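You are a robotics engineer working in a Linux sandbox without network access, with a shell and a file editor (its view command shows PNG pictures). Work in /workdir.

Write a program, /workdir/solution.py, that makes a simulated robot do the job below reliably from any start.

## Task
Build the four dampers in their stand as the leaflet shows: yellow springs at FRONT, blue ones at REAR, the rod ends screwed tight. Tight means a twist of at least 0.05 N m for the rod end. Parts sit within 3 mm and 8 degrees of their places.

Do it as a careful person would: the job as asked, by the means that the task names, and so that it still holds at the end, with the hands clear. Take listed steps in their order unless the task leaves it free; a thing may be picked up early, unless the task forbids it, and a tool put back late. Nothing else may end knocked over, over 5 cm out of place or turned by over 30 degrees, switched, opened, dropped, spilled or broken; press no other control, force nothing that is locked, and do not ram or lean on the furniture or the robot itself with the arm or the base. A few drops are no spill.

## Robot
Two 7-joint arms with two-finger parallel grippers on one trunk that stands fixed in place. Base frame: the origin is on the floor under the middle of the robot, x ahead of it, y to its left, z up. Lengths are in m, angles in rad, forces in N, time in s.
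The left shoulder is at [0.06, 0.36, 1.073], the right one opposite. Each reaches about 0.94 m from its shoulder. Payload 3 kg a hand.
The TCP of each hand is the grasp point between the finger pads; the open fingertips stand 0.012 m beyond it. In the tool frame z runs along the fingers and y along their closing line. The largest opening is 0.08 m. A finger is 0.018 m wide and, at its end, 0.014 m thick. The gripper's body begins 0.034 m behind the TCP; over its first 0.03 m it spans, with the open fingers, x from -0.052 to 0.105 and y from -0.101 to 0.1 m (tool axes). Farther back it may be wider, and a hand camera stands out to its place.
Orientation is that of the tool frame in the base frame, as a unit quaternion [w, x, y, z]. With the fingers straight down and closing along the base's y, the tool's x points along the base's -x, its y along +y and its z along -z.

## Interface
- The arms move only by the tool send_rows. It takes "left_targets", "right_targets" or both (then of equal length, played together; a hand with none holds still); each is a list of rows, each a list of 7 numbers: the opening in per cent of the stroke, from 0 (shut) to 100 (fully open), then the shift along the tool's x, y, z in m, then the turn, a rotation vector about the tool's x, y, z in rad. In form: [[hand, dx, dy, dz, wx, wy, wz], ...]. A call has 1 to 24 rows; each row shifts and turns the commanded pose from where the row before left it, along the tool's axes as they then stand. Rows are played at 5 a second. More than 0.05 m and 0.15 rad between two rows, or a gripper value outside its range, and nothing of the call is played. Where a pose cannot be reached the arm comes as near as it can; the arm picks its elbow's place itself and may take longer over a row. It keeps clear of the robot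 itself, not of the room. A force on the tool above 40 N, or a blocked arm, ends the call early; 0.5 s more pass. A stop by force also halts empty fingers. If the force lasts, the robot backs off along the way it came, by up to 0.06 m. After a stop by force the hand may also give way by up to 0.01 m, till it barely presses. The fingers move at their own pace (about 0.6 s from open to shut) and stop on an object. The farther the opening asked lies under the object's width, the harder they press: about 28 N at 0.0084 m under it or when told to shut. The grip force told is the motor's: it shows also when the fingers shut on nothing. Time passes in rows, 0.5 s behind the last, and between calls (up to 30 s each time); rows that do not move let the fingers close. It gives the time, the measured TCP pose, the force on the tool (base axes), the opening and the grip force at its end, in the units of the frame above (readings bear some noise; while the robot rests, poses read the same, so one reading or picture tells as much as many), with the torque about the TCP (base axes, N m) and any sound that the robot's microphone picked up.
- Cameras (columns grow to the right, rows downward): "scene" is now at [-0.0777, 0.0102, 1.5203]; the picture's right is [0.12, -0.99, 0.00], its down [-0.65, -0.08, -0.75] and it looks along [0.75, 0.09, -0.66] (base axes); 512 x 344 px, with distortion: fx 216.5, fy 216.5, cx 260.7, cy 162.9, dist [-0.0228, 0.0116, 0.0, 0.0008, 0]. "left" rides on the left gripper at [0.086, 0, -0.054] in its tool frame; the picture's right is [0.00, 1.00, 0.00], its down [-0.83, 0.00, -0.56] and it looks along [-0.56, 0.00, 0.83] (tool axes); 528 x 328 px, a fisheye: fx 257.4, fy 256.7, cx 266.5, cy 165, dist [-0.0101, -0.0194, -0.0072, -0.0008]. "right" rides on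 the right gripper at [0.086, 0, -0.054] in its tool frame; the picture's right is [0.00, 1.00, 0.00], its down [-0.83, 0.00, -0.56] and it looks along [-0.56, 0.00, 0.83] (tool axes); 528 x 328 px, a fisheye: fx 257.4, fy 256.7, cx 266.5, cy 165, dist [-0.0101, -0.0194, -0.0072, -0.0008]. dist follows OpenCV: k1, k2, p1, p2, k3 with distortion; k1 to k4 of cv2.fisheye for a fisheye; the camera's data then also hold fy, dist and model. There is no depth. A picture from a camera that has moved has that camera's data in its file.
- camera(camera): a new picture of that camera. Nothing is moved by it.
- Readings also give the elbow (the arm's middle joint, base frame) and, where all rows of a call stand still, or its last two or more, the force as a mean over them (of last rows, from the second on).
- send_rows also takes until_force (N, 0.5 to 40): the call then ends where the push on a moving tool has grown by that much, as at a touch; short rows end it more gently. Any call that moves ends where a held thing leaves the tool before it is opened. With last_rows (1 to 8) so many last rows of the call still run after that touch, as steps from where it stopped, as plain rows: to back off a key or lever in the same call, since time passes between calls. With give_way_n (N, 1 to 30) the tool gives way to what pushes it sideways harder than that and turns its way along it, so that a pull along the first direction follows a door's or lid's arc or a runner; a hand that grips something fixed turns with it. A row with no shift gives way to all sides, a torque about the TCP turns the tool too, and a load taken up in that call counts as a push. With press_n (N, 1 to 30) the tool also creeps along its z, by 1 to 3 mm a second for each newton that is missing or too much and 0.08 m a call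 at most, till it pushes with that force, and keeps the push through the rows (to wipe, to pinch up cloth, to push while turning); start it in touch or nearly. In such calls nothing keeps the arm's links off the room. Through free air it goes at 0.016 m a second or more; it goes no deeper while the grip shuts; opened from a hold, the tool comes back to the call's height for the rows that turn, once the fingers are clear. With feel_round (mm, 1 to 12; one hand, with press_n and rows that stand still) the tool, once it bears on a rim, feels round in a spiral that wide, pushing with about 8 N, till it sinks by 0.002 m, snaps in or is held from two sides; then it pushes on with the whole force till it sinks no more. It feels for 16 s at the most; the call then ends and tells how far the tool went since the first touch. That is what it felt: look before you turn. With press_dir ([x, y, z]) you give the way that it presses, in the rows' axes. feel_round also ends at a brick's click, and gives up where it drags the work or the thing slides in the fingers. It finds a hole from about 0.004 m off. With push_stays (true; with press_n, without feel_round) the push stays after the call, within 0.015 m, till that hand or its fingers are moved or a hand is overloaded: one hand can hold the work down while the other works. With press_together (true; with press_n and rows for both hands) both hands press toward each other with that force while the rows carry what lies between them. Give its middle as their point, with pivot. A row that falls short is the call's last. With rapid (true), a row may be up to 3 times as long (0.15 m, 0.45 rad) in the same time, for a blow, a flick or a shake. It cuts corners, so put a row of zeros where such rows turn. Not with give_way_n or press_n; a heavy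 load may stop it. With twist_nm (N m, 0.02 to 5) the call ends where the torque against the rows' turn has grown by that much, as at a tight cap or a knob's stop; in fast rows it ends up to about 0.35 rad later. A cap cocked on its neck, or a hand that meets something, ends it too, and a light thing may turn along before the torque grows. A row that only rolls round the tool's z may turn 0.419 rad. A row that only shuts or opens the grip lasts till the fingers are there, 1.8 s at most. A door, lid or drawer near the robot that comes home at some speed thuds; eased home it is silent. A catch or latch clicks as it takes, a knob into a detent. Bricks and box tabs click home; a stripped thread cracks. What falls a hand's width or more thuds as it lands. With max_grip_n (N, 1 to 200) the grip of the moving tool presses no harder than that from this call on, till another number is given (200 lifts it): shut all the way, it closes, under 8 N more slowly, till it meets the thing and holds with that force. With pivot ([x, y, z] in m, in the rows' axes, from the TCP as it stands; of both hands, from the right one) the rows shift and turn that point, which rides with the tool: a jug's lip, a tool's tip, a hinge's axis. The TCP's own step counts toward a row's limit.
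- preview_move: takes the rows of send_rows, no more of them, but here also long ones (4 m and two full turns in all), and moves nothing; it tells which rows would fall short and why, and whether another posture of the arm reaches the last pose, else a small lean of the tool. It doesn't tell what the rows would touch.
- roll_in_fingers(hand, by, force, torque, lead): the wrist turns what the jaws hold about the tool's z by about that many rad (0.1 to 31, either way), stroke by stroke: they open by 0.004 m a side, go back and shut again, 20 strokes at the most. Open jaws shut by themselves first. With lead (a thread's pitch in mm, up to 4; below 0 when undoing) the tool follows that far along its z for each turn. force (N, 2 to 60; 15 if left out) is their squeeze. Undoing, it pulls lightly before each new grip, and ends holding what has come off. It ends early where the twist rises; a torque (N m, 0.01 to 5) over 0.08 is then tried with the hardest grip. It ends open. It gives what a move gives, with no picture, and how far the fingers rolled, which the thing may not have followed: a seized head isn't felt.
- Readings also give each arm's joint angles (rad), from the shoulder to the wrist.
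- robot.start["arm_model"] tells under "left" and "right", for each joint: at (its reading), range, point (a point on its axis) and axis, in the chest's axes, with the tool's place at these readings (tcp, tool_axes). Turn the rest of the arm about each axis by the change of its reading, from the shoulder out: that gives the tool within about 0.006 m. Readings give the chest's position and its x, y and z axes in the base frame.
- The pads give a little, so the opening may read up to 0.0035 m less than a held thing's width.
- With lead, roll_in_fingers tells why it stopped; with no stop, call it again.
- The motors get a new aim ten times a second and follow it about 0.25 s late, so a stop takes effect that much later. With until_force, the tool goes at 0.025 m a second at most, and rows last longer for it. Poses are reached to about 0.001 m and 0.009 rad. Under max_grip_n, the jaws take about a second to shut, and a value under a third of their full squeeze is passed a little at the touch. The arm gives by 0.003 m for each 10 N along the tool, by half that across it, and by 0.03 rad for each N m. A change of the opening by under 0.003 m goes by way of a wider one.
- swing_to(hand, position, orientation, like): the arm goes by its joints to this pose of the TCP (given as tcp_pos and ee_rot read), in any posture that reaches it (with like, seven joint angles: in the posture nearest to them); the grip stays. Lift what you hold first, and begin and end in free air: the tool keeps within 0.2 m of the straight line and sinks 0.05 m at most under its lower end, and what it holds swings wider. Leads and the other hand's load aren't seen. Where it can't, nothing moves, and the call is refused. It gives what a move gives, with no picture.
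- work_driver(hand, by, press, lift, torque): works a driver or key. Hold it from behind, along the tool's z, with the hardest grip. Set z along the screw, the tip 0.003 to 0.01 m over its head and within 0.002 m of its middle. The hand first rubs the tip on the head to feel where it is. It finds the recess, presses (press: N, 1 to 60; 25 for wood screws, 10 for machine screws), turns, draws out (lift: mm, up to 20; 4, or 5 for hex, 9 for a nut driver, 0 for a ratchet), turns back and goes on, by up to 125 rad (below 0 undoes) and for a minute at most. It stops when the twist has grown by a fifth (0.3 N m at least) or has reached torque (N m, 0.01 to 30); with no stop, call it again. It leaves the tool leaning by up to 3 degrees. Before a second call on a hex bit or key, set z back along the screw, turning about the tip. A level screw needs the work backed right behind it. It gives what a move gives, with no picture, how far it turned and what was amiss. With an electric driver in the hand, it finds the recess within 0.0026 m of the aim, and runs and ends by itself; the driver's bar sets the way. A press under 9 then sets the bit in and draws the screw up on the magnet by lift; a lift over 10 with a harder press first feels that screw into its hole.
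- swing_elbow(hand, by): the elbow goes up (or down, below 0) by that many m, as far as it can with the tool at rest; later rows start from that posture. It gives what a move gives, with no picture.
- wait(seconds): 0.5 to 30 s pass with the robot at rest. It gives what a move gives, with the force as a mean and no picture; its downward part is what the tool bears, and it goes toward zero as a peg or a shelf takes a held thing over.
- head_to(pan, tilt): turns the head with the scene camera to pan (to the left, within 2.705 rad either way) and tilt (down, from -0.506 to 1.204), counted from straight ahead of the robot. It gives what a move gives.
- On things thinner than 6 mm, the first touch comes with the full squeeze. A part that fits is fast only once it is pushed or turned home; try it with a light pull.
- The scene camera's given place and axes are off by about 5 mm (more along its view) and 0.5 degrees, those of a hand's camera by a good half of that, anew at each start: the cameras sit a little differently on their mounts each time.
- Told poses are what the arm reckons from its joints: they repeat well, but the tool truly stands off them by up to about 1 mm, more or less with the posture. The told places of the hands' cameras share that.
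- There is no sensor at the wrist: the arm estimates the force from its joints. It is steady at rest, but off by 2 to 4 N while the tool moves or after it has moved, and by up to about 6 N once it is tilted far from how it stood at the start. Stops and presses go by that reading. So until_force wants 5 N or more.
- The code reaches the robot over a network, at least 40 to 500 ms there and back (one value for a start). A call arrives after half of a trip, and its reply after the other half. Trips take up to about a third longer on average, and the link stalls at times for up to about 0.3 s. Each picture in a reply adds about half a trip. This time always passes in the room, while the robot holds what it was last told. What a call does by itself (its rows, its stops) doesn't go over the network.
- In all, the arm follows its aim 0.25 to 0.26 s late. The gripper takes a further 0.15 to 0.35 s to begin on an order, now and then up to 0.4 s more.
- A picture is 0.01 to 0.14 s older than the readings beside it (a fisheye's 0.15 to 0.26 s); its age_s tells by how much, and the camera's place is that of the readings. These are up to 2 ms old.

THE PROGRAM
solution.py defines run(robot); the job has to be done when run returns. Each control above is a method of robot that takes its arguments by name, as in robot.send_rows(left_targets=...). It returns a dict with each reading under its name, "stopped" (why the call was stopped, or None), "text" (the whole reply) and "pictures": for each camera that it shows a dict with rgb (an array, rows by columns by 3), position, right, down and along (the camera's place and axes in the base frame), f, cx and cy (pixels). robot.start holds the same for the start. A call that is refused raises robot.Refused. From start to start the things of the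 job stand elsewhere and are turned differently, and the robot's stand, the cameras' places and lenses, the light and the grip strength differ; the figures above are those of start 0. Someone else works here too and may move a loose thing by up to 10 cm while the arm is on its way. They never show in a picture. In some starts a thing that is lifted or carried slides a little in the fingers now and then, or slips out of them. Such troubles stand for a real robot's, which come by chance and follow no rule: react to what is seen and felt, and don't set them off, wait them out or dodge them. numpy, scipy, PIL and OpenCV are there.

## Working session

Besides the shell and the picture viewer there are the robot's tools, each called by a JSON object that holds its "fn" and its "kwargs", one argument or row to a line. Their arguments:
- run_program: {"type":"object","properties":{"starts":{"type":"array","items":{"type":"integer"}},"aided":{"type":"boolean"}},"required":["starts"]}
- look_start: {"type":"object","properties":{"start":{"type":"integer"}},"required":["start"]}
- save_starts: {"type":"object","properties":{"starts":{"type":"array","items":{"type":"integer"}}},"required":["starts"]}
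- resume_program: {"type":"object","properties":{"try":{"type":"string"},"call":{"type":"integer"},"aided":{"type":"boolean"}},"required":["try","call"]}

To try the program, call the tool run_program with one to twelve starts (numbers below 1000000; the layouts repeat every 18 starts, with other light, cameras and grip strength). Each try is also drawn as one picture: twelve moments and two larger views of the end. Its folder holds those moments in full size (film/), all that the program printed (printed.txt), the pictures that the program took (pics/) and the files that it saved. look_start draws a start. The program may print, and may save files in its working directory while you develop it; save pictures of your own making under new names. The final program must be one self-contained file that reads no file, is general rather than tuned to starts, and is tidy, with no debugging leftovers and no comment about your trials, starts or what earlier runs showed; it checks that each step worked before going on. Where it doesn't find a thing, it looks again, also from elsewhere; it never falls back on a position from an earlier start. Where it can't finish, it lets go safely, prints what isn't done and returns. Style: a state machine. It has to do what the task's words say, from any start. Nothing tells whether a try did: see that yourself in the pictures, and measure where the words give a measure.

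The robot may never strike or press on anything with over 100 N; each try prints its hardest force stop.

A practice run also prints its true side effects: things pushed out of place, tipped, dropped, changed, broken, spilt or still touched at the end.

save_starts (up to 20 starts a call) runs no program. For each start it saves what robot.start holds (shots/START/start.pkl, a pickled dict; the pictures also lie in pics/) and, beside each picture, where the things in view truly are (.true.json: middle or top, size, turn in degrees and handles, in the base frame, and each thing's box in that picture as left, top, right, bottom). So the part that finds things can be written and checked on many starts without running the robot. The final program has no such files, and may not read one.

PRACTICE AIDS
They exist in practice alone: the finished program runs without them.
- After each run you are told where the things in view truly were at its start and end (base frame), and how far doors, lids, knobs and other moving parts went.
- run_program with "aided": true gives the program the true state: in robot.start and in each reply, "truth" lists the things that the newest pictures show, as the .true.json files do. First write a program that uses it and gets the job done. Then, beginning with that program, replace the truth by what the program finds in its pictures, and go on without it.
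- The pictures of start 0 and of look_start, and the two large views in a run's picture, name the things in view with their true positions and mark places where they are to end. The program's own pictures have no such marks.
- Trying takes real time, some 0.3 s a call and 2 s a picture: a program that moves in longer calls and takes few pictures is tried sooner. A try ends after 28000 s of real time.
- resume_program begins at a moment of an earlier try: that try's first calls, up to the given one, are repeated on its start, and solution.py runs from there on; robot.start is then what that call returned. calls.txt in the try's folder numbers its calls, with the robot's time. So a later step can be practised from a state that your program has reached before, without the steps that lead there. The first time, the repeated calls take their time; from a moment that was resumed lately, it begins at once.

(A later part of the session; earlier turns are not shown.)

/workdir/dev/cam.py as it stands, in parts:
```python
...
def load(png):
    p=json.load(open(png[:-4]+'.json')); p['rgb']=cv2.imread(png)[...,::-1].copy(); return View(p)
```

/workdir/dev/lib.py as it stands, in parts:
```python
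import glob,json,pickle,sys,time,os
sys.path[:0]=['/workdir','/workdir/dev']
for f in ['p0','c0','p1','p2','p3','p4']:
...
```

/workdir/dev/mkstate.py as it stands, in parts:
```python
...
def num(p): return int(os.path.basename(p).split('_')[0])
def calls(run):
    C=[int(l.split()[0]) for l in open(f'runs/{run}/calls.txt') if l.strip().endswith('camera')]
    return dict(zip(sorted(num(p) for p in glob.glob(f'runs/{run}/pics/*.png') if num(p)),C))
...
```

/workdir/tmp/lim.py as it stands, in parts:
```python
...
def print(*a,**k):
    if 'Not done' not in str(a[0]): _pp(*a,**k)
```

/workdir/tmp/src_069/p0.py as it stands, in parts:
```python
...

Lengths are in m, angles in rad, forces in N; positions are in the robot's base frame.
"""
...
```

{"fn": "run_program", "kwargs": {
  "starts": [124,125,126,127,128,129,130,131,132,133,134,135]
}}

```text
start 124: the program ran to its end; ended at 2431 s after 1396 calls; force stops 0; side effects: none; picture: runs/069_start124/film.png
truly, at the start (base frame, m): damper body middle [0.823, 0.386, 0.793], turned -89.0 degrees; damper spring middle [0.625, 0.297, 0.778], turned -56.0 degrees; spring cup middle [0.669, -0.058, 0.758], turned -61.0 degrees; damper body middle [0.824, 0.342, 0.793], turned -89.0 degrees; damper spring middle [0.675, 0.224, 0.778], turned -56.0 degrees; spring cup middle [0.691, -0.096, 0.758], turned -61.0 degrees; damper body middle [0.825, 0.298, 0.793], turned -89.0 degrees; damper spring middle [0.699, 0.188, 0.778], turned -56.0 degrees; spring cup middle [0.712, -0.135, 0.758], turned -61.0 degrees; damper body middle [0.826, 0.254, 0.793], turned -89.0 degrees; damper spring middle [0.65, 0.261, 0.778], turned -56.0 degrees; spring cup middle [0.733, -0.173, 0.758],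 turned -61.0 degrees; rod end middle [0.631, -0.079, 0.765], turned -61.0 degrees; rod end middle [0.652, -0.118, 0.765], turned -61.0 degrees; rod end middle [0.673, -0.156, 0.765], turned -61.0 degrees; rod end middle [0.695, -0.195, 0.765], turned -61.0 degrees
truly, at the end (base frame, m): damper body middle [0.765, -0.049, 0.797], turned -94.0 degrees; damper spring middle [0.765, 0.118, 0.804], turned 48.0 degrees; spring cup middle [0.765, -0.049, 0.832], turned -63.0 degrees; damper body middle [0.765, 0.007, 0.797], turned -95.0 degrees; damper spring middle [0.766, 0.063, 0.804], turned -56.0 degrees; spring cup middle [0.765, 0.007, 0.832], turned -45.0 degrees; damper body middle [0.765, 0.119, 0.797], turned -95.0 degrees; damper spring middle [0.765, 0.006, 0.804], turned -64.0 degrees; spring cup middle [0.766, 0.063, 0.832], turned -26.0 degrees; damper body middle [0.765, 0.063, 0.797], turned -95.0 degrees; damper spring middle [0.765, -0.049, 0.804], turned -78.0 degrees; spring cup middle [0.765, 0.119, 0.832], turned -50.0 degrees; rod end middle [0.765, -0.049, 0.852], turned -45.0 degrees; rod end middle [0.765, 0.119, 0.852], turned -15.0 degrees; rod end middle [0.765, 0.007, 0.852], turned -34.0 degrees; rod end middle [0.765, 0.063, 0.852], turned -31.0 degrees
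carry_part: the body slipped out of the fingers
carry_part: the yellow spring slipped out of the fingers
All four dampers are built and tight.

start 125: the program ran to its end; ended at 1966 s after 1325 calls; force stops 0; side effects: none; picture: runs/069_start125/film.png
truly, at the start (base frame, m): damper body middle [0.812, 0.4, 0.793], turned -66.0 degrees; damper spring middle [0.65, 0.326, 0.778], turned -62.0 degrees; spring cup middle [0.81, -0.139, 0.758], turned -95.0 degrees; damper body middle [0.83, 0.36, 0.793], turned -66.0 degrees; damper spring middle [0.692, 0.249, 0.778], turned -62.0 degrees; spring cup middle [0.806, -0.183, 0.758], turned -95.0 degrees; damper body middle [0.848, 0.319, 0.793], turned -66.0 degrees; damper spring middle [0.712, 0.21, 0.778], turned -62.0 degrees; spring cup middle [0.802, -0.227, 0.758], turned -95.0 degrees; damper body middle [0.866, 0.279, 0.793], turned -66.0 degrees; damper spring middle [0.671, 0.288, 0.778], turned -62.0 degrees; spring cup middle [0.799, -0.271, 0.758], turned -95.0 degrees; rod end middle [0.766, -0.136, 0.765], turned -95.0 degrees; rod end middle [0.762, -0.18, 0.765], turned -95.0 degrees; rod end middle [0.758, -0.223, 0.765], turned -95.0 degrees; rod end middle [0.755, -0.267, 0.765], turned -95.0 degrees
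truly, at the end (base frame, m): damper body middle [0.765, -0.049, 0.797], turned -95.0 degrees; damper spring middle [0.765, 0.063, 0.804], turned -57.0 degrees; spring cup middle [0.765, -0.049, 0.832], turned -98.0 degrees; damper body middle [0.765, 0.007, 0.797], turned -95.0 degrees; damper spring middle [0.764, 0.119, 0.804], turned -64.0 degrees; spring cup middle [0.765, 0.007, 0.832], turned -127.0 degrees; damper body middle [0.765, 0.063, 0.797], turned -94.0 degrees; damper spring middle [0.765, 0.007, 0.804], turned -77.0 degrees; spring cup middle [0.765, 0.119, 0.832], turned -117.0 degrees; damper body middle [0.765, 0.119, 0.797], turned -95.0 degrees; damper spring middle [0.765, -0.049, 0.804], turned -87.0 degrees; spring cup middle [0.765, 0.063, 0.832], turned -77.0 degrees; rod end middle [0.765, 0.063, 0.852], turned 167.0 degrees; rod end middle [0.765, 0.007, 0.852], turned 145.0 degrees; rod end middle [0.765, 0.119, 0.852], turned 164.0 degrees; rod end middle [0.765, -0.049, 0.852], turned 140.0 degrees
insert_part: the rod end does not go in
All four dampers are built and tight.

start 126: the program ran to its end; ended at 1996 s after 1247 calls; force stops 0; side effects: none; picture: runs/069_start126/film.png
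truly, at the start (base frame, m): damper body middle [0.791, 0.429, 0.793], turned -97.0 degrees; damper spring middle [0.643, 0.36, 0.778], turned -71.0 degrees; spring cup middle [0.78, -0.146, 0.758], turned -112.0 degrees; damper body middle [0.786, 0.385, 0.793], turned -97.0 degrees; damper spring middle [0.672, 0.277, 0.778], turned -71.0 degrees; spring cup middle [0.764, -0.187, 0.758], turned -112.0 degrees; damper body middle [0.781, 0.341, 0.793], turned -97.0 degrees; damper spring middle [0.686, 0.236, 0.778], turned -71.0 degrees; spring cup middle [0.747, -0.227, 0.758], turned -112.0 degrees; damper body middle [0.776, 0.298, 0.793], turned -97.0 degrees; damper spring middle [0.658, 0.319, 0.778], turned -71.0 degrees; spring cup middle [0.73, -0.268, 0.758], turned -112.0 degrees; rod end middle [0.74, -0.129, 0.765], turned -112.0 degrees; rod end middle [0.723, -0.17, 0.765], turned -112.0 degrees; rod end middle [0.706, -0.211, 0.765], turned -112.0 degrees; rod end middle [0.689, -0.251, 0.765], turned -112.0 degrees
truly, at the end (base frame, m): damper body middle [0.765, -0.049, 0.797], turned -95.0 degrees; damper spring middle [0.765, 0.118, 0.804], turned -57.0 degrees; spring cup middle [0.765, -0.049, 0.832], turned -98.0 degrees; damper body middle [0.765, 0.007, 0.797], turned -95.0 degrees; damper spring middle [0.765, 0.063, 0.804], turned -56.0 degrees; spring cup middle [0.765, 0.007, 0.832], turned -127.0 degrees; damper body middle [0.765, 0.119, 0.797], turned -95.0 degrees; damper spring middle [0.765, 0.008, 0.804], turned -77.0 degrees; spring cup middle [0.765, 0.119, 0.832], turned -118.0 degrees; damper body middle [0.765, 0.063, 0.797], turned -95.0 degrees; damper spring middle [0.764, -0.05, 0.804], turned -87.0 degrees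; spring cup middle [0.765, 0.063, 0.832], turned -98.0 degrees; rod end middle [0.765, 0.063, 0.852], turned 165.0 degrees; rod end middle [0.765, 0.007, 0.852], turned 141.0 degrees; rod end middle [0.765, 0.119, 0.852], turned 168.0 degrees; rod end middle [0.765, -0.049, 0.852], turned 135.0 degrees
All four dampers are built and tight.

start 127: the program ran to its end; ended at 2189 s after 1283 calls; force stops 0; side effects: none; picture: runs/069_start127/film.png
truly, at the start (base frame, m): damper body middle [0.837, 0.321, 0.793], turned -98.0 degrees; damper spring middle [0.734, 0.309, 0.778], turned -126.0 degrees; spring cup middle [0.824, -0.196, 0.758], turned -72.0 degrees; damper body middle [0.831, 0.278, 0.793], turned -98.0 degrees; damper spring middle [0.682, 0.238, 0.778], turned -126.0 degrees; spring cup middle [0.837, -0.238, 0.758], turned -72.0 degrees; damper body middle [0.825, 0.234, 0.793], turned -98.0 degrees; damper spring middle [0.656, 0.202, 0.778], turned -126.0 degrees; spring cup middle [0.851, -0.28, 0.758], turned -72.0 degrees; damper body middle [0.82, 0.19, 0.793], turned -98.0 degrees; damper spring middle [0.708, 0.273, 0.778], turned -126.0 degrees; spring cup middle [0.864, -0.322, 0.758], turned -72.0 degrees; rod end middle [0.782, -0.209, 0.765], turned -72.0 degrees; rod end middle [0.795, -0.251, 0.765], turned -72.0 degrees; rod end middle [0.809, -0.293, 0.765], turned -72.0 degrees; rod end middle [0.822, -0.335, 0.765], turned -72.0 degrees
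truly, at the end (base frame, m): damper body middle [0.765, -0.049, 0.797], turned -95.0 degrees; damper spring middle [0.764, 0.119, 0.804], turned -122.0 degrees; spring cup middle [0.765, -0.048, 0.832], turned -75.0 degrees; damper body middle [0.765, 0.007, 0.797], turned -95.0 degrees; damper spring middle [0.765, 0.063, 0.804], turned -135.0 degrees; spring cup middle [0.765, 0.007, 0.832], turned -28.0 degrees; damper body middle [0.765, 0.063, 0.797], turned -95.0 degrees; damper spring middle [0.764, 0.006, 0.804], turned -126.0 degrees; spring cup middle [0.765, 0.063, 0.832], turned -36.0 degrees; damper body middle [0.765, 0.119, 0.797], turned -95.0 degrees; damper spring middle [0.765, -0.048, 0.804], turned -136.0 degrees; spring cup middle [0.765, 0.119, 0.832], turned -28.0 degrees; rod end middle [0.765, -0.049, 0.852], turned -45.0 degrees; rod end middle [0.765, 0.119, 0.852], turned -17.0 degrees; rod end middle [0.765, 0.007, 0.852], turned -33.0 degrees; rod end middle [0.765, 0.063, 0.852], turned -15.0 degrees
All four dampers are built and tight.

start 128: the program ran to its end; ended at 2163 s after 1299 calls; force stops 0; side effects: none; picture: runs/069_start128/film.png
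truly, at the start (base frame, m): damper body middle [0.833, 0.368, 0.793], turned -69.0 degrees; damper spring middle [0.664, 0.403, 0.778], turned -73.0 degrees; spring cup middle [0.66, -0.11, 0.758], turned -75.0 degrees; damper body middle [0.849, 0.327, 0.793], turned -69.0 degrees; damper spring middle [0.69, 0.318, 0.778], turned -73.0 degrees; spring cup middle [0.672, -0.153, 0.758], turned -75.0 degrees; damper body middle [0.864, 0.286, 0.793], turned -69.0 degrees; damper spring middle [0.703, 0.276, 0.778], turned -73.0 degrees; spring cup middle [0.684, -0.195, 0.758], turned -75.0 degrees; damper body middle [0.88, 0.245, 0.793], turned -69.0 degrees; damper spring middle [0.677, 0.36, 0.778], turned -73.0 degrees; spring cup middle [0.695, -0.238, 0.758], turned -75.0 degrees; rod end middle [0.618, -0.122, 0.765], turned -75.0 degrees; rod end middle [0.629, -0.164, 0.765], turned -75.0 degrees; rod end middle [0.641, -0.207, 0.765], turned -75.0 degrees; rod end middle [0.653, -0.249, 0.765], turned -75.0 degrees
truly, at the end (base frame, m): damper body middle [0.765, -0.049, 0.797], turned -95.0 degrees; damper spring middle [0.766, 0.118, 0.804], turned -57.0 degrees; spring cup middle [0.765, -0.05, 0.832], turned -78.0 degrees; damper body middle [0.765, 0.007, 0.797], turned -95.0 degrees; damper spring middle [0.765, 0.063, 0.804], turned -43.0 degrees; spring cup middle [0.765, 0.006, 0.832], turned -48.0 degrees; damper body middle [0.765, 0.063, 0.797], turned -95.0 degrees; damper spring middle [0.765, 0.006, 0.804], turned -86.0 degrees; spring cup middle [0.765, 0.062, 0.832], turned 0.0 degrees; damper body middle [0.765, 0.119, 0.797], turned -95.0 degrees; damper spring middle [0.765, -0.05, 0.804], turned -97.0 degrees; spring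 cup middle [0.765, 0.119, 0.832], turned -36.0 degrees; rod end middle [0.765, 0.007, 0.852], turned -47.0 degrees; rod end middle [0.765, 0.063, 0.852], turned -16.0 degrees; rod end middle [0.765, -0.049, 0.852], turned -50.0 degrees; rod end middle [0.765, 0.119, 0.852], turned 149.0 degrees
run_down: the damper does not stand upright
All four dampers are built and tight.

start 129: the program ran to its end; ended at 1903 s after 1267 calls; force stops 0; side effects: none; picture: runs/069_start129/film.png
truly, at the start (base frame, m): damper body middle [0.811, 0.395, 0.793], turned -107.0 degrees; damper spring middle [0.684, 0.266, 0.778], turned -86.0 degrees; spring cup middle [0.72, -0.173, 0.758], turned -108.0 degrees; damper body middle [0.798, 0.353, 0.793], turned -107.0 degrees; damper spring middle [0.69, 0.178, 0.778], turned -86.0 degrees; spring cup middle [0.707, -0.215, 0.758], turned -108.0 degrees; damper body middle [0.785, 0.311, 0.793], turned -107.0 degrees; damper spring middle [0.693, 0.134, 0.778], turned -86.0 degrees; spring cup middle [0.693, -0.257, 0.758], turned -108.0 degrees; damper body middle [0.771, 0.269, 0.793], turned -107.0 degrees; damper spring middle [0.687, 0.222, 0.778], turned -86.0 degrees; spring cup middle [0.679, -0.298, 0.758], turned -108.0 degrees; rod end middle [0.679, -0.159, 0.765], turned -108.0 degrees; rod end middle [0.665, -0.201, 0.765], turned -108.0 degrees; rod end middle [0.651, -0.243, 0.765], turned -108.0 degrees; rod end middle [0.637, -0.284, 0.765], turned -108.0 degrees
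truly, at the end (base frame, m): damper body middle [0.765, -0.049, 0.797], turned -95.0 degrees; damper spring middle [0.765, 0.119, 0.804], turned -74.0 degrees; spring cup middle [0.765, 0.119, 0.832], turned -95.0 degrees; damper body middle [0.765, 0.119, 0.797], turned -95.0 degrees; damper spring middle [0.765, 0.062, 0.804], turned -55.0 degrees; spring cup middle [0.765, 0.062, 0.832], turned -106.0 degrees; damper body middle [0.765, 0.063, 0.797], turned -95.0 degrees; damper spring middle [0.765, 0.006, 0.804], turned -135.0 degrees; spring cup middle [0.765, 0.007, 0.832], turned -150.0 degrees; damper body middle [0.765, 0.007, 0.797], turned -95.0 degrees; damper spring middle [0.764, -0.049, 0.804], turned -107.0 degrees; spring cup middle [0.764, -0.049, 0.832], turned -115.0 degrees; rod end middle [0.765, 0.063, 0.852], turned 166.0 degrees; rod end middle [0.765, 0.007, 0.852], turned 150.0 degrees; rod end middle [0.765, 0.119, 0.852], turned 168.0 degrees; rod end middle [0.765, -0.049, 0.852], turned 136.0 degrees
check_part: the cup is not seen in its place
All four dampers are built and tight.

start 130: the program ran to its end; ended at 1994 s after 1290 calls; force stops 0; side effects: none; picture: runs/069_start130/film.png
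truly, at the start (base frame, m): damper body middle [0.768, 0.419, 0.793], turned -61.0 degrees; damper spring middle [0.66, 0.296, 0.778], turned -93.0 degrees; spring cup middle [0.662, -0.172, 0.758], turned -63.0 degrees; damper body middle [0.789, 0.381, 0.793], turned -61.0 degrees; damper spring middle [0.655, 0.208, 0.778], turned -93.0 degrees; spring cup middle [0.682, -0.211, 0.758], turned -63.0 degrees; damper body middle [0.811, 0.342, 0.793], turned -61.0 degrees; damper spring middle [0.653, 0.164, 0.778], turned -93.0 degrees; spring cup middle [0.702, -0.25, 0.758], turned -63.0 degrees; damper body middle [0.832, 0.304, 0.793], turned -61.0 degrees; damper spring middle [0.658, 0.252, 0.778], turned -93.0 degrees; spring cup middle [0.723, -0.289, 0.758], turned -63.0 degrees; rod end middle [0.623, -0.192, 0.765], turned -63.0 degrees; rod end middle [0.643, -0.231, 0.765], turned -63.0 degrees; rod end middle [0.663, -0.27, 0.765], turned -63.0 degrees; rod end middle [0.684, -0.309, 0.765], turned -63.0 degrees
truly, at the end (base frame, m): damper body middle [0.765, -0.049, 0.797], turned -95.0 degrees; damper spring middle [0.764, 0.063, 0.804], turned -109.0 degrees; spring cup middle [0.765, -0.049, 0.832], turned -67.0 degrees; damper body middle [0.765, 0.007, 0.797], turned -95.0 degrees; damper spring middle [0.766, 0.119, 0.804], turned -135.0 degrees; spring cup middle [0.765, 0.007, 0.832], turned -51.0 degrees; damper body middle [0.765, 0.119, 0.797], turned -95.0 degrees; damper spring middle [0.765, 0.006, 0.804], turned -97.0 degrees; spring cup middle [0.764, 0.063, 0.832], turned -19.0 degrees; damper body middle [0.765, 0.063, 0.797], turned -95.0 degrees; damper spring middle [0.766, -0.049, 0.804], turned -106.0 degrees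; spring cup middle [0.765, 0.119, 0.832], turned -36.0 degrees; rod end middle [0.765, -0.049, 0.852], turned -42.0 degrees; rod end middle [0.765, 0.119, 0.852], turned -13.0 degrees; rod end middle [0.765, 0.007, 0.852], turned -50.0 degrees; rod end middle [0.765, 0.063, 0.852], turned -10.0 degrees
find_stand: the right hand did not get to [0.708 0.361 0.895]
carry_part: the body slipped out of the fingers
insert_part: the body slipped out of the fingers
insert_part: the body slipped out of the fingers
All four dampers are built and tight.

start 131: the program ran to its end; ended at 2112 s after 1350 calls; force stops 0; side effects: none; picture: runs/069_start131/film.png
truly, at the start (base frame, m): damper body middle [0.789, 0.394, 0.793], turned -65.0 degrees; damper spring middle [0.689, 0.253, 0.778], turned -96.0 degrees; spring cup middle [0.648, -0.081, 0.758], turned -74.0 degrees; damper body middle [0.808, 0.354, 0.793], turned -65.0 degrees; damper spring middle [0.68, 0.166, 0.778], turned -96.0 degrees; spring cup middle [0.66, -0.124, 0.758], turned -74.0 degrees; damper body middle [0.827, 0.315, 0.793], turned -65.0 degrees; damper spring middle [0.675, 0.122, 0.778], turned -96.0 degrees; spring cup middle [0.672, -0.166, 0.758], turned -74.0 degrees; damper body middle [0.845, 0.275, 0.793], turned -65.0 degrees; damper spring middle [0.684, 0.209, 0.778], turned -96.0 degrees; spring cup middle [0.684, -0.208, 0.758], turned -74.0 degrees; rod end middle [0.606, -0.094, 0.765], turned -74.0 degrees; rod end middle [0.618, -0.136, 0.765], turned -74.0 degrees; rod end middle [0.63, -0.178, 0.765], turned -74.0 degrees; rod end middle [0.642, -0.22, 0.765], turned -74.0 degrees
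truly, at the end (base frame, m): damper body middle [0.765, -0.049, 0.797], turned -90.0 degrees; damper spring middle [0.765, 0.118, 0.804], turned -144.0 degrees; spring cup middle [0.765, -0.05, 0.832], turned -79.0 degrees; damper body middle [0.765, 0.007, 0.797], turned -95.0 degrees; damper spring middle [0.765, 0.064, 0.804], turned -131.0 degrees; spring cup middle [0.765, 0.007, 0.832], turned -65.0 degrees; damper body middle [0.765, 0.063, 0.797], turned -95.0 degrees; damper spring middle [0.765, 0.007, 0.804], turned -109.0 degrees; spring cup middle [0.765, 0.064, 0.832], turned -43.0 degrees; damper body middle [0.765, 0.119, 0.797], turned -95.0 degrees; damper spring middle [0.766, -0.049, 0.804], turned -101.0 degrees; spring cup middle [0.765, 0.119, 0.832], turned -33.0 degrees; rod end middle [0.765, 0.007, 0.852], turned -35.0 degrees; rod end middle [0.765, 0.063, 0.852], turned -23.0 degrees; rod end middle [0.765, -0.049, 0.856], turned 1.0 degrees; rod end middle [0.765, 0.119, 0.852], turned -10.0 degrees
carry_part: the body slipped out of the fingers
run_down: the damper does not stand upright
Not done: tightening of damper 4, counted from FRONT.
Not done: inspection of damper 4, counted from FRONT.

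start 132: the program ran to its end; ended at 2516 s after 1334 calls; force stops 0; side effects: none; picture: runs/069_start132/film.png
truly, at the start (base frame, m): damper body middle [0.794, 0.395, 0.793], turned -107.0 degrees; damper spring middle [0.62, 0.311, 0.778], turned -71.0 degrees; spring cup middle [0.717, -0.203, 0.758], turned -116.0 degrees; damper body middle [0.781, 0.353, 0.793], turned -107.0 degrees; damper spring middle [0.648, 0.227, 0.778], turned -71.0 degrees; spring cup middle [0.697, -0.243, 0.758], turned -116.0 degrees; damper body middle [0.768, 0.311, 0.793], turned -107.0 degrees; damper spring middle [0.662, 0.186, 0.778], turned -71.0 degrees; spring cup middle [0.678, -0.283, 0.758], turned -116.0 degrees; damper body middle [0.755, 0.269, 0.793], turned -107.0 degrees; damper spring middle [0.634, 0.269, 0.778], turned -71.0 degrees; spring cup middle [0.659, -0.322, 0.758], turned -116.0 degrees; rod end middle [0.677, -0.184, 0.765], turned -116.0 degrees; rod end middle [0.658, -0.224, 0.765], turned -116.0 degrees; rod end middle [0.639, -0.263, 0.765], turned -116.0 degrees; rod end middle [0.619, -0.303, 0.765], turned -116.0 degrees
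truly, at the end (base frame, m): damper body middle [0.765, -0.049, 0.797], turned -86.0 degrees; damper spring middle [0.766, 0.12, 0.804], turned -56.0 degrees; spring cup middle [0.765, 0.119, 0.832], turned -109.0 degrees; damper body middle [0.765, 0.063, 0.797], turned -95.0 degrees; damper spring middle [0.765, 0.063, 0.804], turned -57.0 degrees; spring cup middle [0.765, 0.063, 0.832], turned -98.0 degrees; damper body middle [0.765, 0.119, 0.797], turned -95.0 degrees; damper spring middle [0.765, 0.006, 0.804], turned -96.0 degrees; spring cup middle [0.765, 0.007, 0.832], turned -137.0 degrees; damper body middle [0.765, 0.007, 0.797], turned -95.0 degrees; damper spring middle [0.764, -0.049, 0.804], turned -82.0 degrees; spring cup middle [0.765, -0.049, 0.832], turned -122.0 degrees; rod end middle [0.765, 0.063, 0.852], turned 157.0 degrees; rod end middle [0.765, 0.007, 0.852], turned 138.0 degrees; rod end middle [0.765, 0.119, 0.852], turned 164.0 degrees; rod end middle [0.765, -0.049, 0.852], turned 122.0 degrees
run_down: the damper does not stand upright
pick_part: the cup is no longer where it was
pick_part: the cup is no longer where it was
All four dampers are built and tight.

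start 133: the program ran to its end; ended at 2187 s after 1427 calls; force stops 0; side effects: none; picture: runs/069_start133/film.png
truly, at the start (base frame, m): damper body middle [0.75, 0.404, 0.793], turned -83.0 degrees; damper spring middle [0.635, 0.328, 0.778], turned -105.0 degrees; spring cup middle [0.707, -0.116, 0.758], turned -67.0 degrees; damper body middle [0.756, 0.36, 0.793], turned -83.0 degrees; damper spring middle [0.612, 0.244, 0.778], turned -105.0 degrees; spring cup middle [0.724, -0.157, 0.758], turned -67.0 degrees; damper body middle [0.761, 0.317, 0.793], turned -83.0 degrees; damper spring middle [0.6, 0.201, 0.778], turned -105.0 degrees; spring cup middle [0.741, -0.197, 0.758], turned -67.0 degrees; damper body middle [0.766, 0.273, 0.793], turned -83.0 degrees; damper spring middle [0.623, 0.286, 0.778], turned -105.0 degrees; spring cup middle [0.758, -0.238, 0.758], turned -67.0 degrees; rod end middle [0.666, -0.133, 0.765], turned -67.0 degrees; rod end middle [0.683, -0.174, 0.765], turned -67.0 degrees; rod end middle [0.7, -0.214, 0.765], turned -67.0 degrees; rod end middle [0.717, -0.255, 0.765], turned -67.0 degrees
truly, at the end (base frame, m): damper body middle [0.765, -0.049, 0.797], turned -95.0 degrees; damper spring middle [0.765, 0.119, 0.804], turned -140.0 degrees; spring cup middle [0.765, 0.008, 0.832], turned -50.0 degrees; damper body middle [0.765, 0.007, 0.797], turned -92.0 degrees; damper spring middle [0.765, 0.063, 0.804], turned -136.0 degrees; spring cup middle [0.765, -0.049, 0.832], turned -87.0 degrees; damper body middle [0.765, 0.119, 0.797], turned -95.0 degrees; damper spring middle [0.765, 0.008, 0.804], turned -104.0 degrees; spring cup middle [0.765, 0.063, 0.832], turned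 -27.0 degrees; damper body middle [0.765, 0.063, 0.797], turned -95.0 degrees; damper spring middle [0.764, -0.049, 0.804], turned -121.0 degrees; spring cup middle [0.765, 0.119, 0.832], turned -41.0 degrees; rod end middle [0.765, -0.049, 0.852], turned -41.0 degrees; rod end middle [0.765, 0.119, 0.852], turned -22.0 degrees; rod end middle [0.765, 0.007, 0.852], turned -29.0 degrees; rod end middle [0.765, 0.063, 0.852], turned -20.0 degrees
find_stand: the right hand did not get to [0.696 0.445 0.895]
check_part: the cup is not seen in its place
inspect: the rod end is not seen on its rod
All four dampers are built and tight.

start 134: the program ran to its end; ended at 2210 s after 1317 calls; force stops 0; side effects: none; picture: runs/069_start134/film.png
truly, at the start (base frame, m): damper body middle [0.881, 0.334, 0.793], turned -112.0 degrees; damper spring middle [0.653, 0.368, 0.778], turned -111.0 degrees; spring cup middle [0.679, -0.157, 0.758], turned -60.0 degrees; damper body middle [0.865, 0.293, 0.793], turned -112.0 degrees; damper spring middle [0.621, 0.286, 0.778], turned -111.0 degrees; spring cup middle [0.701, -0.195, 0.758], turned -60.0 degrees; damper body middle [0.848, 0.252, 0.793], turned -112.0 degrees; damper spring middle [0.605, 0.245, 0.778], turned -111.0 degrees; spring cup middle [0.723, -0.233, 0.758], turned -60.0 degrees; damper body middle [0.832, 0.211, 0.793], turned -112.0 degrees; damper spring middle [0.637, 0.327, 0.778], turned -111.0 degrees; spring cup middle [0.746, -0.27, 0.758], turned -60.0 degrees; rod end middle [0.641, -0.179, 0.765], turned -60.0 degrees; rod end middle [0.663, -0.217, 0.765], turned -60.0 degrees; rod end middle [0.685, -0.255, 0.765], turned -60.0 degrees; rod end middle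 [0.708, -0.293, 0.765], turned -60.0 degrees
truly, at the end (base frame, m): damper body middle [0.765, 0.119, 0.797], turned -91.0 degrees; damper spring middle [0.766, 0.119, 0.804], turned -125.0 degrees; spring cup middle [0.765, -0.048, 0.832], turned -90.0 degrees; damper body middle [0.765, 0.063, 0.797], turned -89.0 degrees; damper spring middle [0.765, 0.064, 0.804], turned -130.0 degrees; spring cup middle [0.766, 0.007, 0.832], turned -45.0 degrees; damper body middle [0.765, 0.007, 0.797], turned -95.0 degrees; damper spring middle [0.765, 0.007, 0.804], turned -124.0 degrees; spring cup middle [0.766, 0.064, 0.832], turned -22.0 degrees; damper body middle [0.765, -0.049, 0.797], turned -95.0 degrees; damper spring middle [0.764, -0.048, 0.804], turned -159.0 degrees; spring cup middle [0.765, 0.119, 0.832], turned -27.0 degrees; rod end middle [0.765, -0.049, 0.852], turned -52.0 degrees; rod end middle [0.765, 0.119, 0.852], turned -30.0 degrees; rod end middle [0.765, 0.007, 0.852], turned -42.0 degrees; rod end middle [0.765, 0.063, 0.852], turned -38.0 degrees
run_down: the damper does not stand upright
All four dampers are built and tight.

start 135: the program ran to its end; ended at 1889 s after 1246 calls; force stops 0; side effects: none; picture: runs/069_start135/film.png
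truly, at the start (base frame, m): damper body middle [0.829, 0.405, 0.793], turned -81.0 degrees; damper spring middle [0.664, 0.3, 0.778], turned -78.0 degrees; spring cup middle [0.867, -0.22, 0.758], turned -100.0 degrees; damper body middle [0.836, 0.361, 0.793], turned -81.0 degrees; damper spring middle [0.681, 0.213, 0.778], turned -78.0 degrees; spring cup middle [0.859, -0.264, 0.758], turned -100.0 degrees; damper body middle [0.843, 0.318, 0.793], turned -81.0 degrees; damper spring middle [0.69, 0.17, 0.778], turned -78.0 degrees; spring cup middle [0.851, -0.307, 0.758], turned -100.0 degrees; damper body middle [0.849, 0.274, 0.793], turned -81.0 degrees; damper spring middle [0.673, 0.257, 0.778], turned -78.0 degrees; spring cup middle [0.843, -0.35, 0.758], turned -100.0 degrees; rod end middle [0.824, -0.213, 0.765], turned -100.0 degrees; rod end middle [0.816, -0.256, 0.765], turned -100.0 degrees; rod end middle [0.808, -0.299, 0.765], turned -100.0 degrees; rod end middle [0.8, -0.342, 0.765], turned -100.0 degrees
truly, at the end (base frame, m): damper body middle [0.765, -0.049, 0.797], turned -95.0 degrees; damper spring middle [0.766, 0.119, 0.804], turned -56.0 degrees; spring cup middle [0.765, 0.119, 0.832], turned -95.0 degrees; damper body middle [0.765, 0.007, 0.797], turned -95.0 degrees; damper spring middle [0.766, 0.063, 0.804], turned -54.0 degrees; spring cup middle [0.765, 0.063, 0.832], turned -106.0 degrees; damper body middle [0.765, 0.063, 0.797], turned -95.0 degrees; damper spring middle [0.766, 0.007, 0.804], turned -101.0 degrees; spring cup middle [0.765, -0.049, 0.832], turned -103.0 degrees; damper body middle [0.765, 0.119, 0.797], turned -95.0 degrees; damper spring middle [0.766, -0.05, 0.804], turned -92.0 degrees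; spring cup middle [0.765, 0.007, 0.832], turned -135.0 degrees; rod end middle [0.765, 0.063, 0.852], turned 162.0 degrees; rod end middle [0.765, 0.007, 0.852], turned 149.0 degrees; rod end middle [0.765, 0.119, 0.852], turned 168.0 degrees; rod end middle [0.765, -0.049, 0.852], turned 138.0 degrees
All four dampers are built and tight.
```

```bash
cd /workdir && ls runs/069_start131 && cat runs/069_start131/printed.txt && ls runs/069_start131/pics | wc -l && awk 'NR>700' runs/069_start131/calls.txt | cut -c1-150 | grep -n -i "camera" | head -100 | awk '{print $1,$2,$3,$4,$5,$6}' | head -5; sed -n 1,5p runs/069_start131/calls.txt | cut -c1-200; cat dev/mkstate.py; cat dev/mkres.py
```

```text
calls.txt
film
film.png
pics
printed.txt
solution.py
carry_part: the body slipped out of the fingers
run_down: the damper does not stand upright
Not done: tightening of damper 4, counted from FRONT.
Not done: inspection of damper 4, counted from FRONT.
424
3:703 1109.8 s camera  
16:716 1128.7 s camera  
18:718 1131.3 s camera  
20:720 1133.9 s camera  
23:723 1148.1 s camera  
1 1.9 s send_rows
2 2.8 s swing_to
3 5.0 s send_rows
4 5.1 s camera
5 7.0 s send_rows
# usage: mkstate.py run "done-expr" "step" : rebuilds the Job's state from a clean run's first pictures; prints pic->call map
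import sys, glob, json, os, numpy as np, pickle
from PIL import Image
sys.path.insert(0,'/workdir/tmp')
import final_061 as S
def pic(p):
    d=json.load(open(p[:-4]+'.json')); d['rgb']=np.array(Image.open(p).convert('RGB')); return d
def num(p): return int(os.path.basename(p).split('_')[0])
def calls(run):
    C=[int(l.split()[0]) for l in open(f'runs/{run}/calls.txt') if l.strip().endswith('camera')]
    return dict(zip(sorted(num(p) for p in glob.glob(f'runs/{run}/pics/*.png') if num(p)),C))
def job_of(run,S=S):
    job=S.Job.__new__(S.Job); job.stand={}; job.done=set(); job.stock=[]; job.pegs=[]; job.mounts={}
    for hand in ('right','left'):
        L=sorted(glob.glob(f'runs/{run}/pics/*_{hand}.png'),key=num)[1:]
        V=[S.View(pic(p),np.zeros(6),0.08) for p in L[:8]]
        job.stand[hand],job.mounts[hand],share=S.fit_stand(V[3:8],S.spot_stand(V[:3]),S.STAND_AND_MOUNT)
        job.arm=type('A',(),{'hand':hand})(); job.use=lambda h:None
        job.survey=lambda:[S.View(pic(p),job.mounts[hand],0.08) for p in L[8:11]]
        job.take_stock(hand)
    return job
if __name__=='__main__':
    run=sys.argv[1]; j=job_of(run); STEPS=S.STEPS
    pickle.dump(dict(n=0,stand=j.stand,done=eval(sys.argv[2]),step=eval(sys.argv[3]),pegs=[(p.kind,p.foot,p.axes) for p in j.pegs],stock=[(p.kind,p.foot,p.axes) for p in j.stock if eval(sys.argv[4])],mount=j.mounts),open(f'runs/{run}/states.pkl','wb'))
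    c=calls(run); print(j.stand,len(j.pegs),{int(k):c[int(k)] for k in sys.argv[5:]})
# usage: mkres.py run call -> writes tmp/res.py with the Job state at that call
import sys,pickle,glob,numpy as np
run,n=sys.argv[1],int(sys.argv[2]); S=[]
with open('/workdir/runs/%s/states.pkl'%run,'rb') as f:
    while True:
        try: S.append(pickle.load(f))
        except EOFError: break
s=[s for s in S if s['n']<=n][-1]
if 'done' not in s: s.update(done={(k,i) for i,b in enumerate(s['built']) for k in b},step=s['todo'][0],pegs=[],stock=[])
if len(s['pegs']) and not isinstance(s['pegs'][0],tuple):
    P=s['pegs']; Q=[]
    for p in P:
        d=sorted((q-p for q in P),key=np.linalg.norm)[1]; d/=np.linalg.norm(d); Q.append(('cup',p,np.array([d,[-d[1],d[0],0],[0,0,1]]).T))
    s['pegs']=Q
f=lambda D:'{'+','.join('%r:np.array(%r)'%(k,np.array(v).tolist()) for k,v in D.items())+'}'
open('/workdir/tmp/res.py','w').write('''
def job_at(robot):
    ROB[:]=[Spy(robot)]; ROB[0].n=%d; j=Job(ROB[0]); j.stand=%s; j.done=%r; j.step=%r
    j.pegs=[Part(k,np.array(f),np.array(a)) for k,f,a in %r]; j.stock=[Part(k,np.array(f),np.array(a)) for k,f,a in %r]
    for h,m in %s.items(): j.arms[h].mount=m
    return j
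def tn(r,name,p): return min([t for t in r['truth'] if name in t['name']],key=lambda t:np.linalg.norm(np.array(t['centre'])-p),default=None)
def tr(a,tag='',names=('body','end')):
    p=a.pose()[0]
    _print(a.robot.n,tag,'w %%.1f'%%(a.width()*1e3),a.read('grasp_force'),np.round(p*1e3,1),'lag %%.1f'%%((p-a.aim)[2]*1e3),'Fz',a.read('contact_force')[2],*[t and '%%s y%%d t%%d'%%(np.round(np.array(t['centre'])*1e3).astype(int).tolist(),t['yaw'],t['tilt']) for t in [tn(a.reply,n,p) for n in names]],'STOP' if a.reply['stopped'] else '')
def run(robot): job_at(robot).run()
'''%(n,f(s['stand']),s['done'],s['step'],[(k,p.tolist(),a.tolist()) for k,p,a in s['pegs']],[(k,p.tolist(),a.tolist()) for k,p,a in s['stock']],f(s['mount'])))
```

View /workdir/runs/069_start131/film.png

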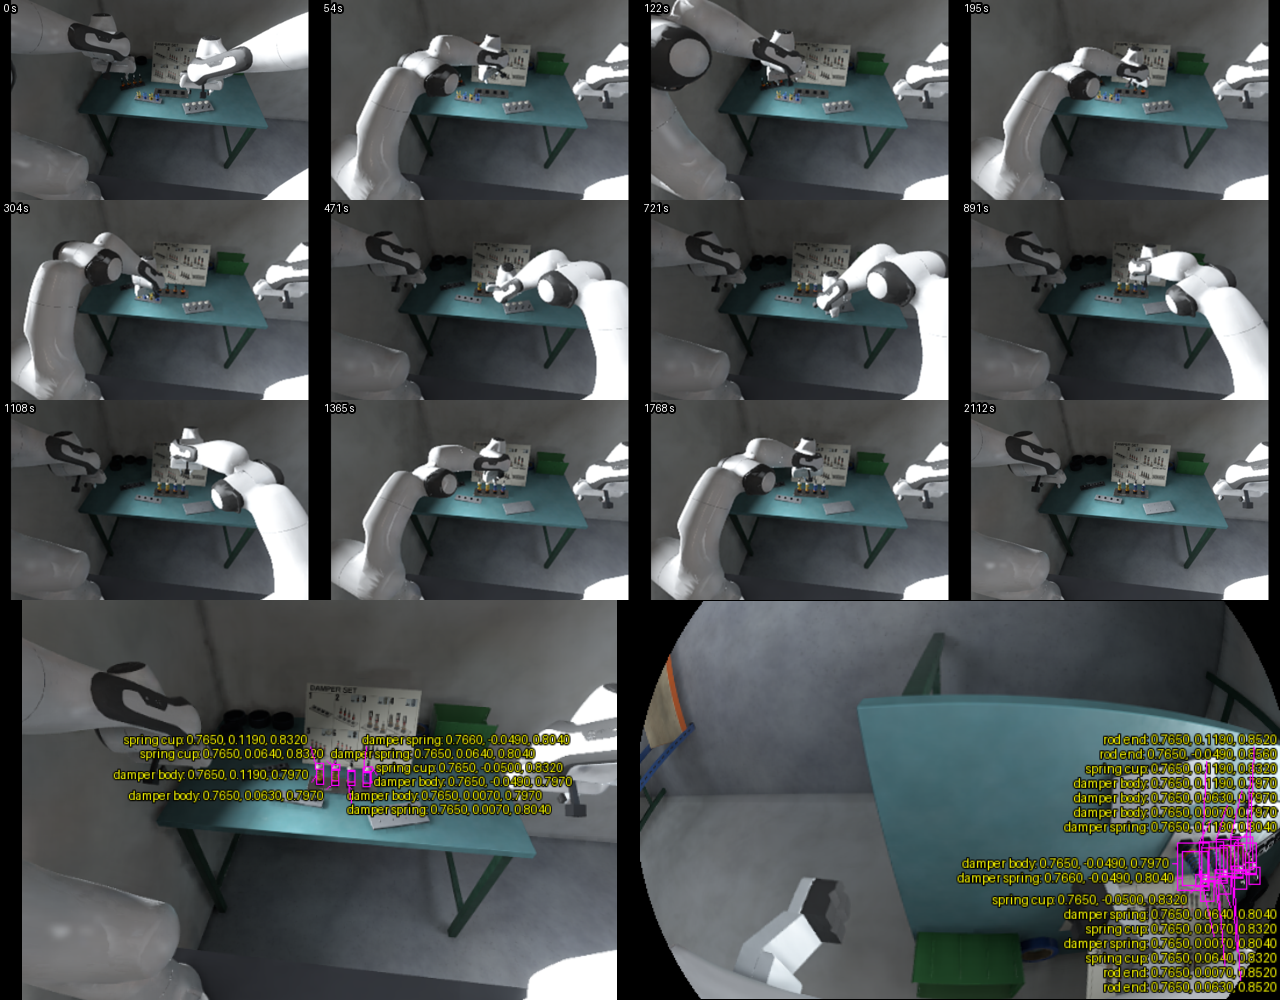

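```bash
cd /workdir && cat > dev/piclist.py <<'E'
# usage: piclist.py run from to : pictures with call, time, TCP place and yaw
import sys,glob,json,os,numpy as np
sys.path.insert(0,'/workdir/dev')
from mkstate import calls,num
run=sys.argv[1]; c=calls(run); T={int(l.split()[0]):l.split()[1] for l in open(f'runs/{run}/calls.txt')}
CA=np.array([[0.0, 1.0, 0.0], [-0.829, 0.0, -0.559], [-0.559, 0.0, 0.829]]).T
out=[]
for p in sorted(glob.glob(f'runs/{run}/pics/*.png'),key=num):
    n=num(p)
    if not int(sys.argv[2])<=n<=int(sys.argv[3]): continue
    d=json.load(open(p[:-4]+'.json')); R=np.array([d['right'],d['down'],d['along']]).T@CA.T
    t=np.array(d['position'])-R@[0.086,0,-0.054]
    out.append('%d%s c%d %s y%.1f'%(n,p.split('_')[-1][0],c[n],np.round(t*1e3).astype(int).tolist(),np.arctan2(-R[0,1]-R[1,0],R[1,1]-R[0,0])))
print(' | '.join(out).replace(', ',','))
E
python3 dev/piclist.py 069_start131 85 150
```

```text
89l c72 [550,423,979] y0.4 | 91l c74 [665,322,980] y0.1 | 94l c76 [586,163,980] y0.4 | 97l c79 [788,395,872] y0.1 | 110l c89 [766,-48,858] y-0.3 | 127l c104 [766,-49,895] y-0.3 | 132l c108 [809,355,872] y-0.1 | 142l c117 [765,8,856] y-0.5
```

```bash
cd /workdir && python3 dev/piclist.py 069_start131 600 790
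```

```text
601r c549 [763,-51,869] y0.0 | 603r c551 [763,-52,883] y0.0 | 609r c557 [763,-50,861] y0.0 | 611r c559 [764,-50,866] y0.0 | 617r c565 [764,-50,896] y0.0 | 620r c568 [750,-45,931] y-0.5 | 622r c570 [749,-57,931] y0.4 | 624r c572 [759,-66,931] y1.3 | 629r c576 [763,-51,884] y3.0 | 635r c582 [749,-48,930] y-0.2 | 637r c584 [751,-61,931] y0.7 | 639r c586 [763,-66,930] y1.6 | 642r c589 [769,-53,869] y-0.0 | 655r c601 [752,-41,931] y-0.7 | 657r c603 [749,-54,931] y0.2 | 659r c605 [756,-64,931] y1.1 | 662r c608 [768,-53,868] y0.0 | 675r c620 [751,-42,931] y-0.6 | 677r c622 [749,-56,931] y0.3 | 679r c624 [758,-65,931] y1.2 | 682r c627 [769,-52,869] y0.0 | 694r c639 [748,-48,930] y-0.2 | 696r c641 [751,-60,930] y0.7 | 698r c643 [764,-66,931] y1.6 | 702r c646 [768,-51,869] y0.0 | 714r c658 [752,-42,931] y-0.6 | 716r c660 [749,-54,931] y0.3 | 718r c662 [757,-65,931] y1.1 | 721r c665 [768,-52,870] y0.0 | 733r c676 [751,-43,932] y-0.6 | 735r c678 [749,-55,931] y0.3 | 737r c680 [757,-65,931] y1.2 | 740r c683 [768,-52,869] y0.0 | 753r c696 [748,-48,931] y-0.2 | 755r c698 [751,-61,931] y0.7 | 757r c700 [764,-66,931] y1.6 | 761r c703 [768,-53,869] y-0.0 | 774r c716 [751,-43,931] y-0.6 | 776r c718 [749,-55,930] y0.3 | 778r c720 [758,-65,931] y1.2 | 781r c723 [768,-53,869] y0.0
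```

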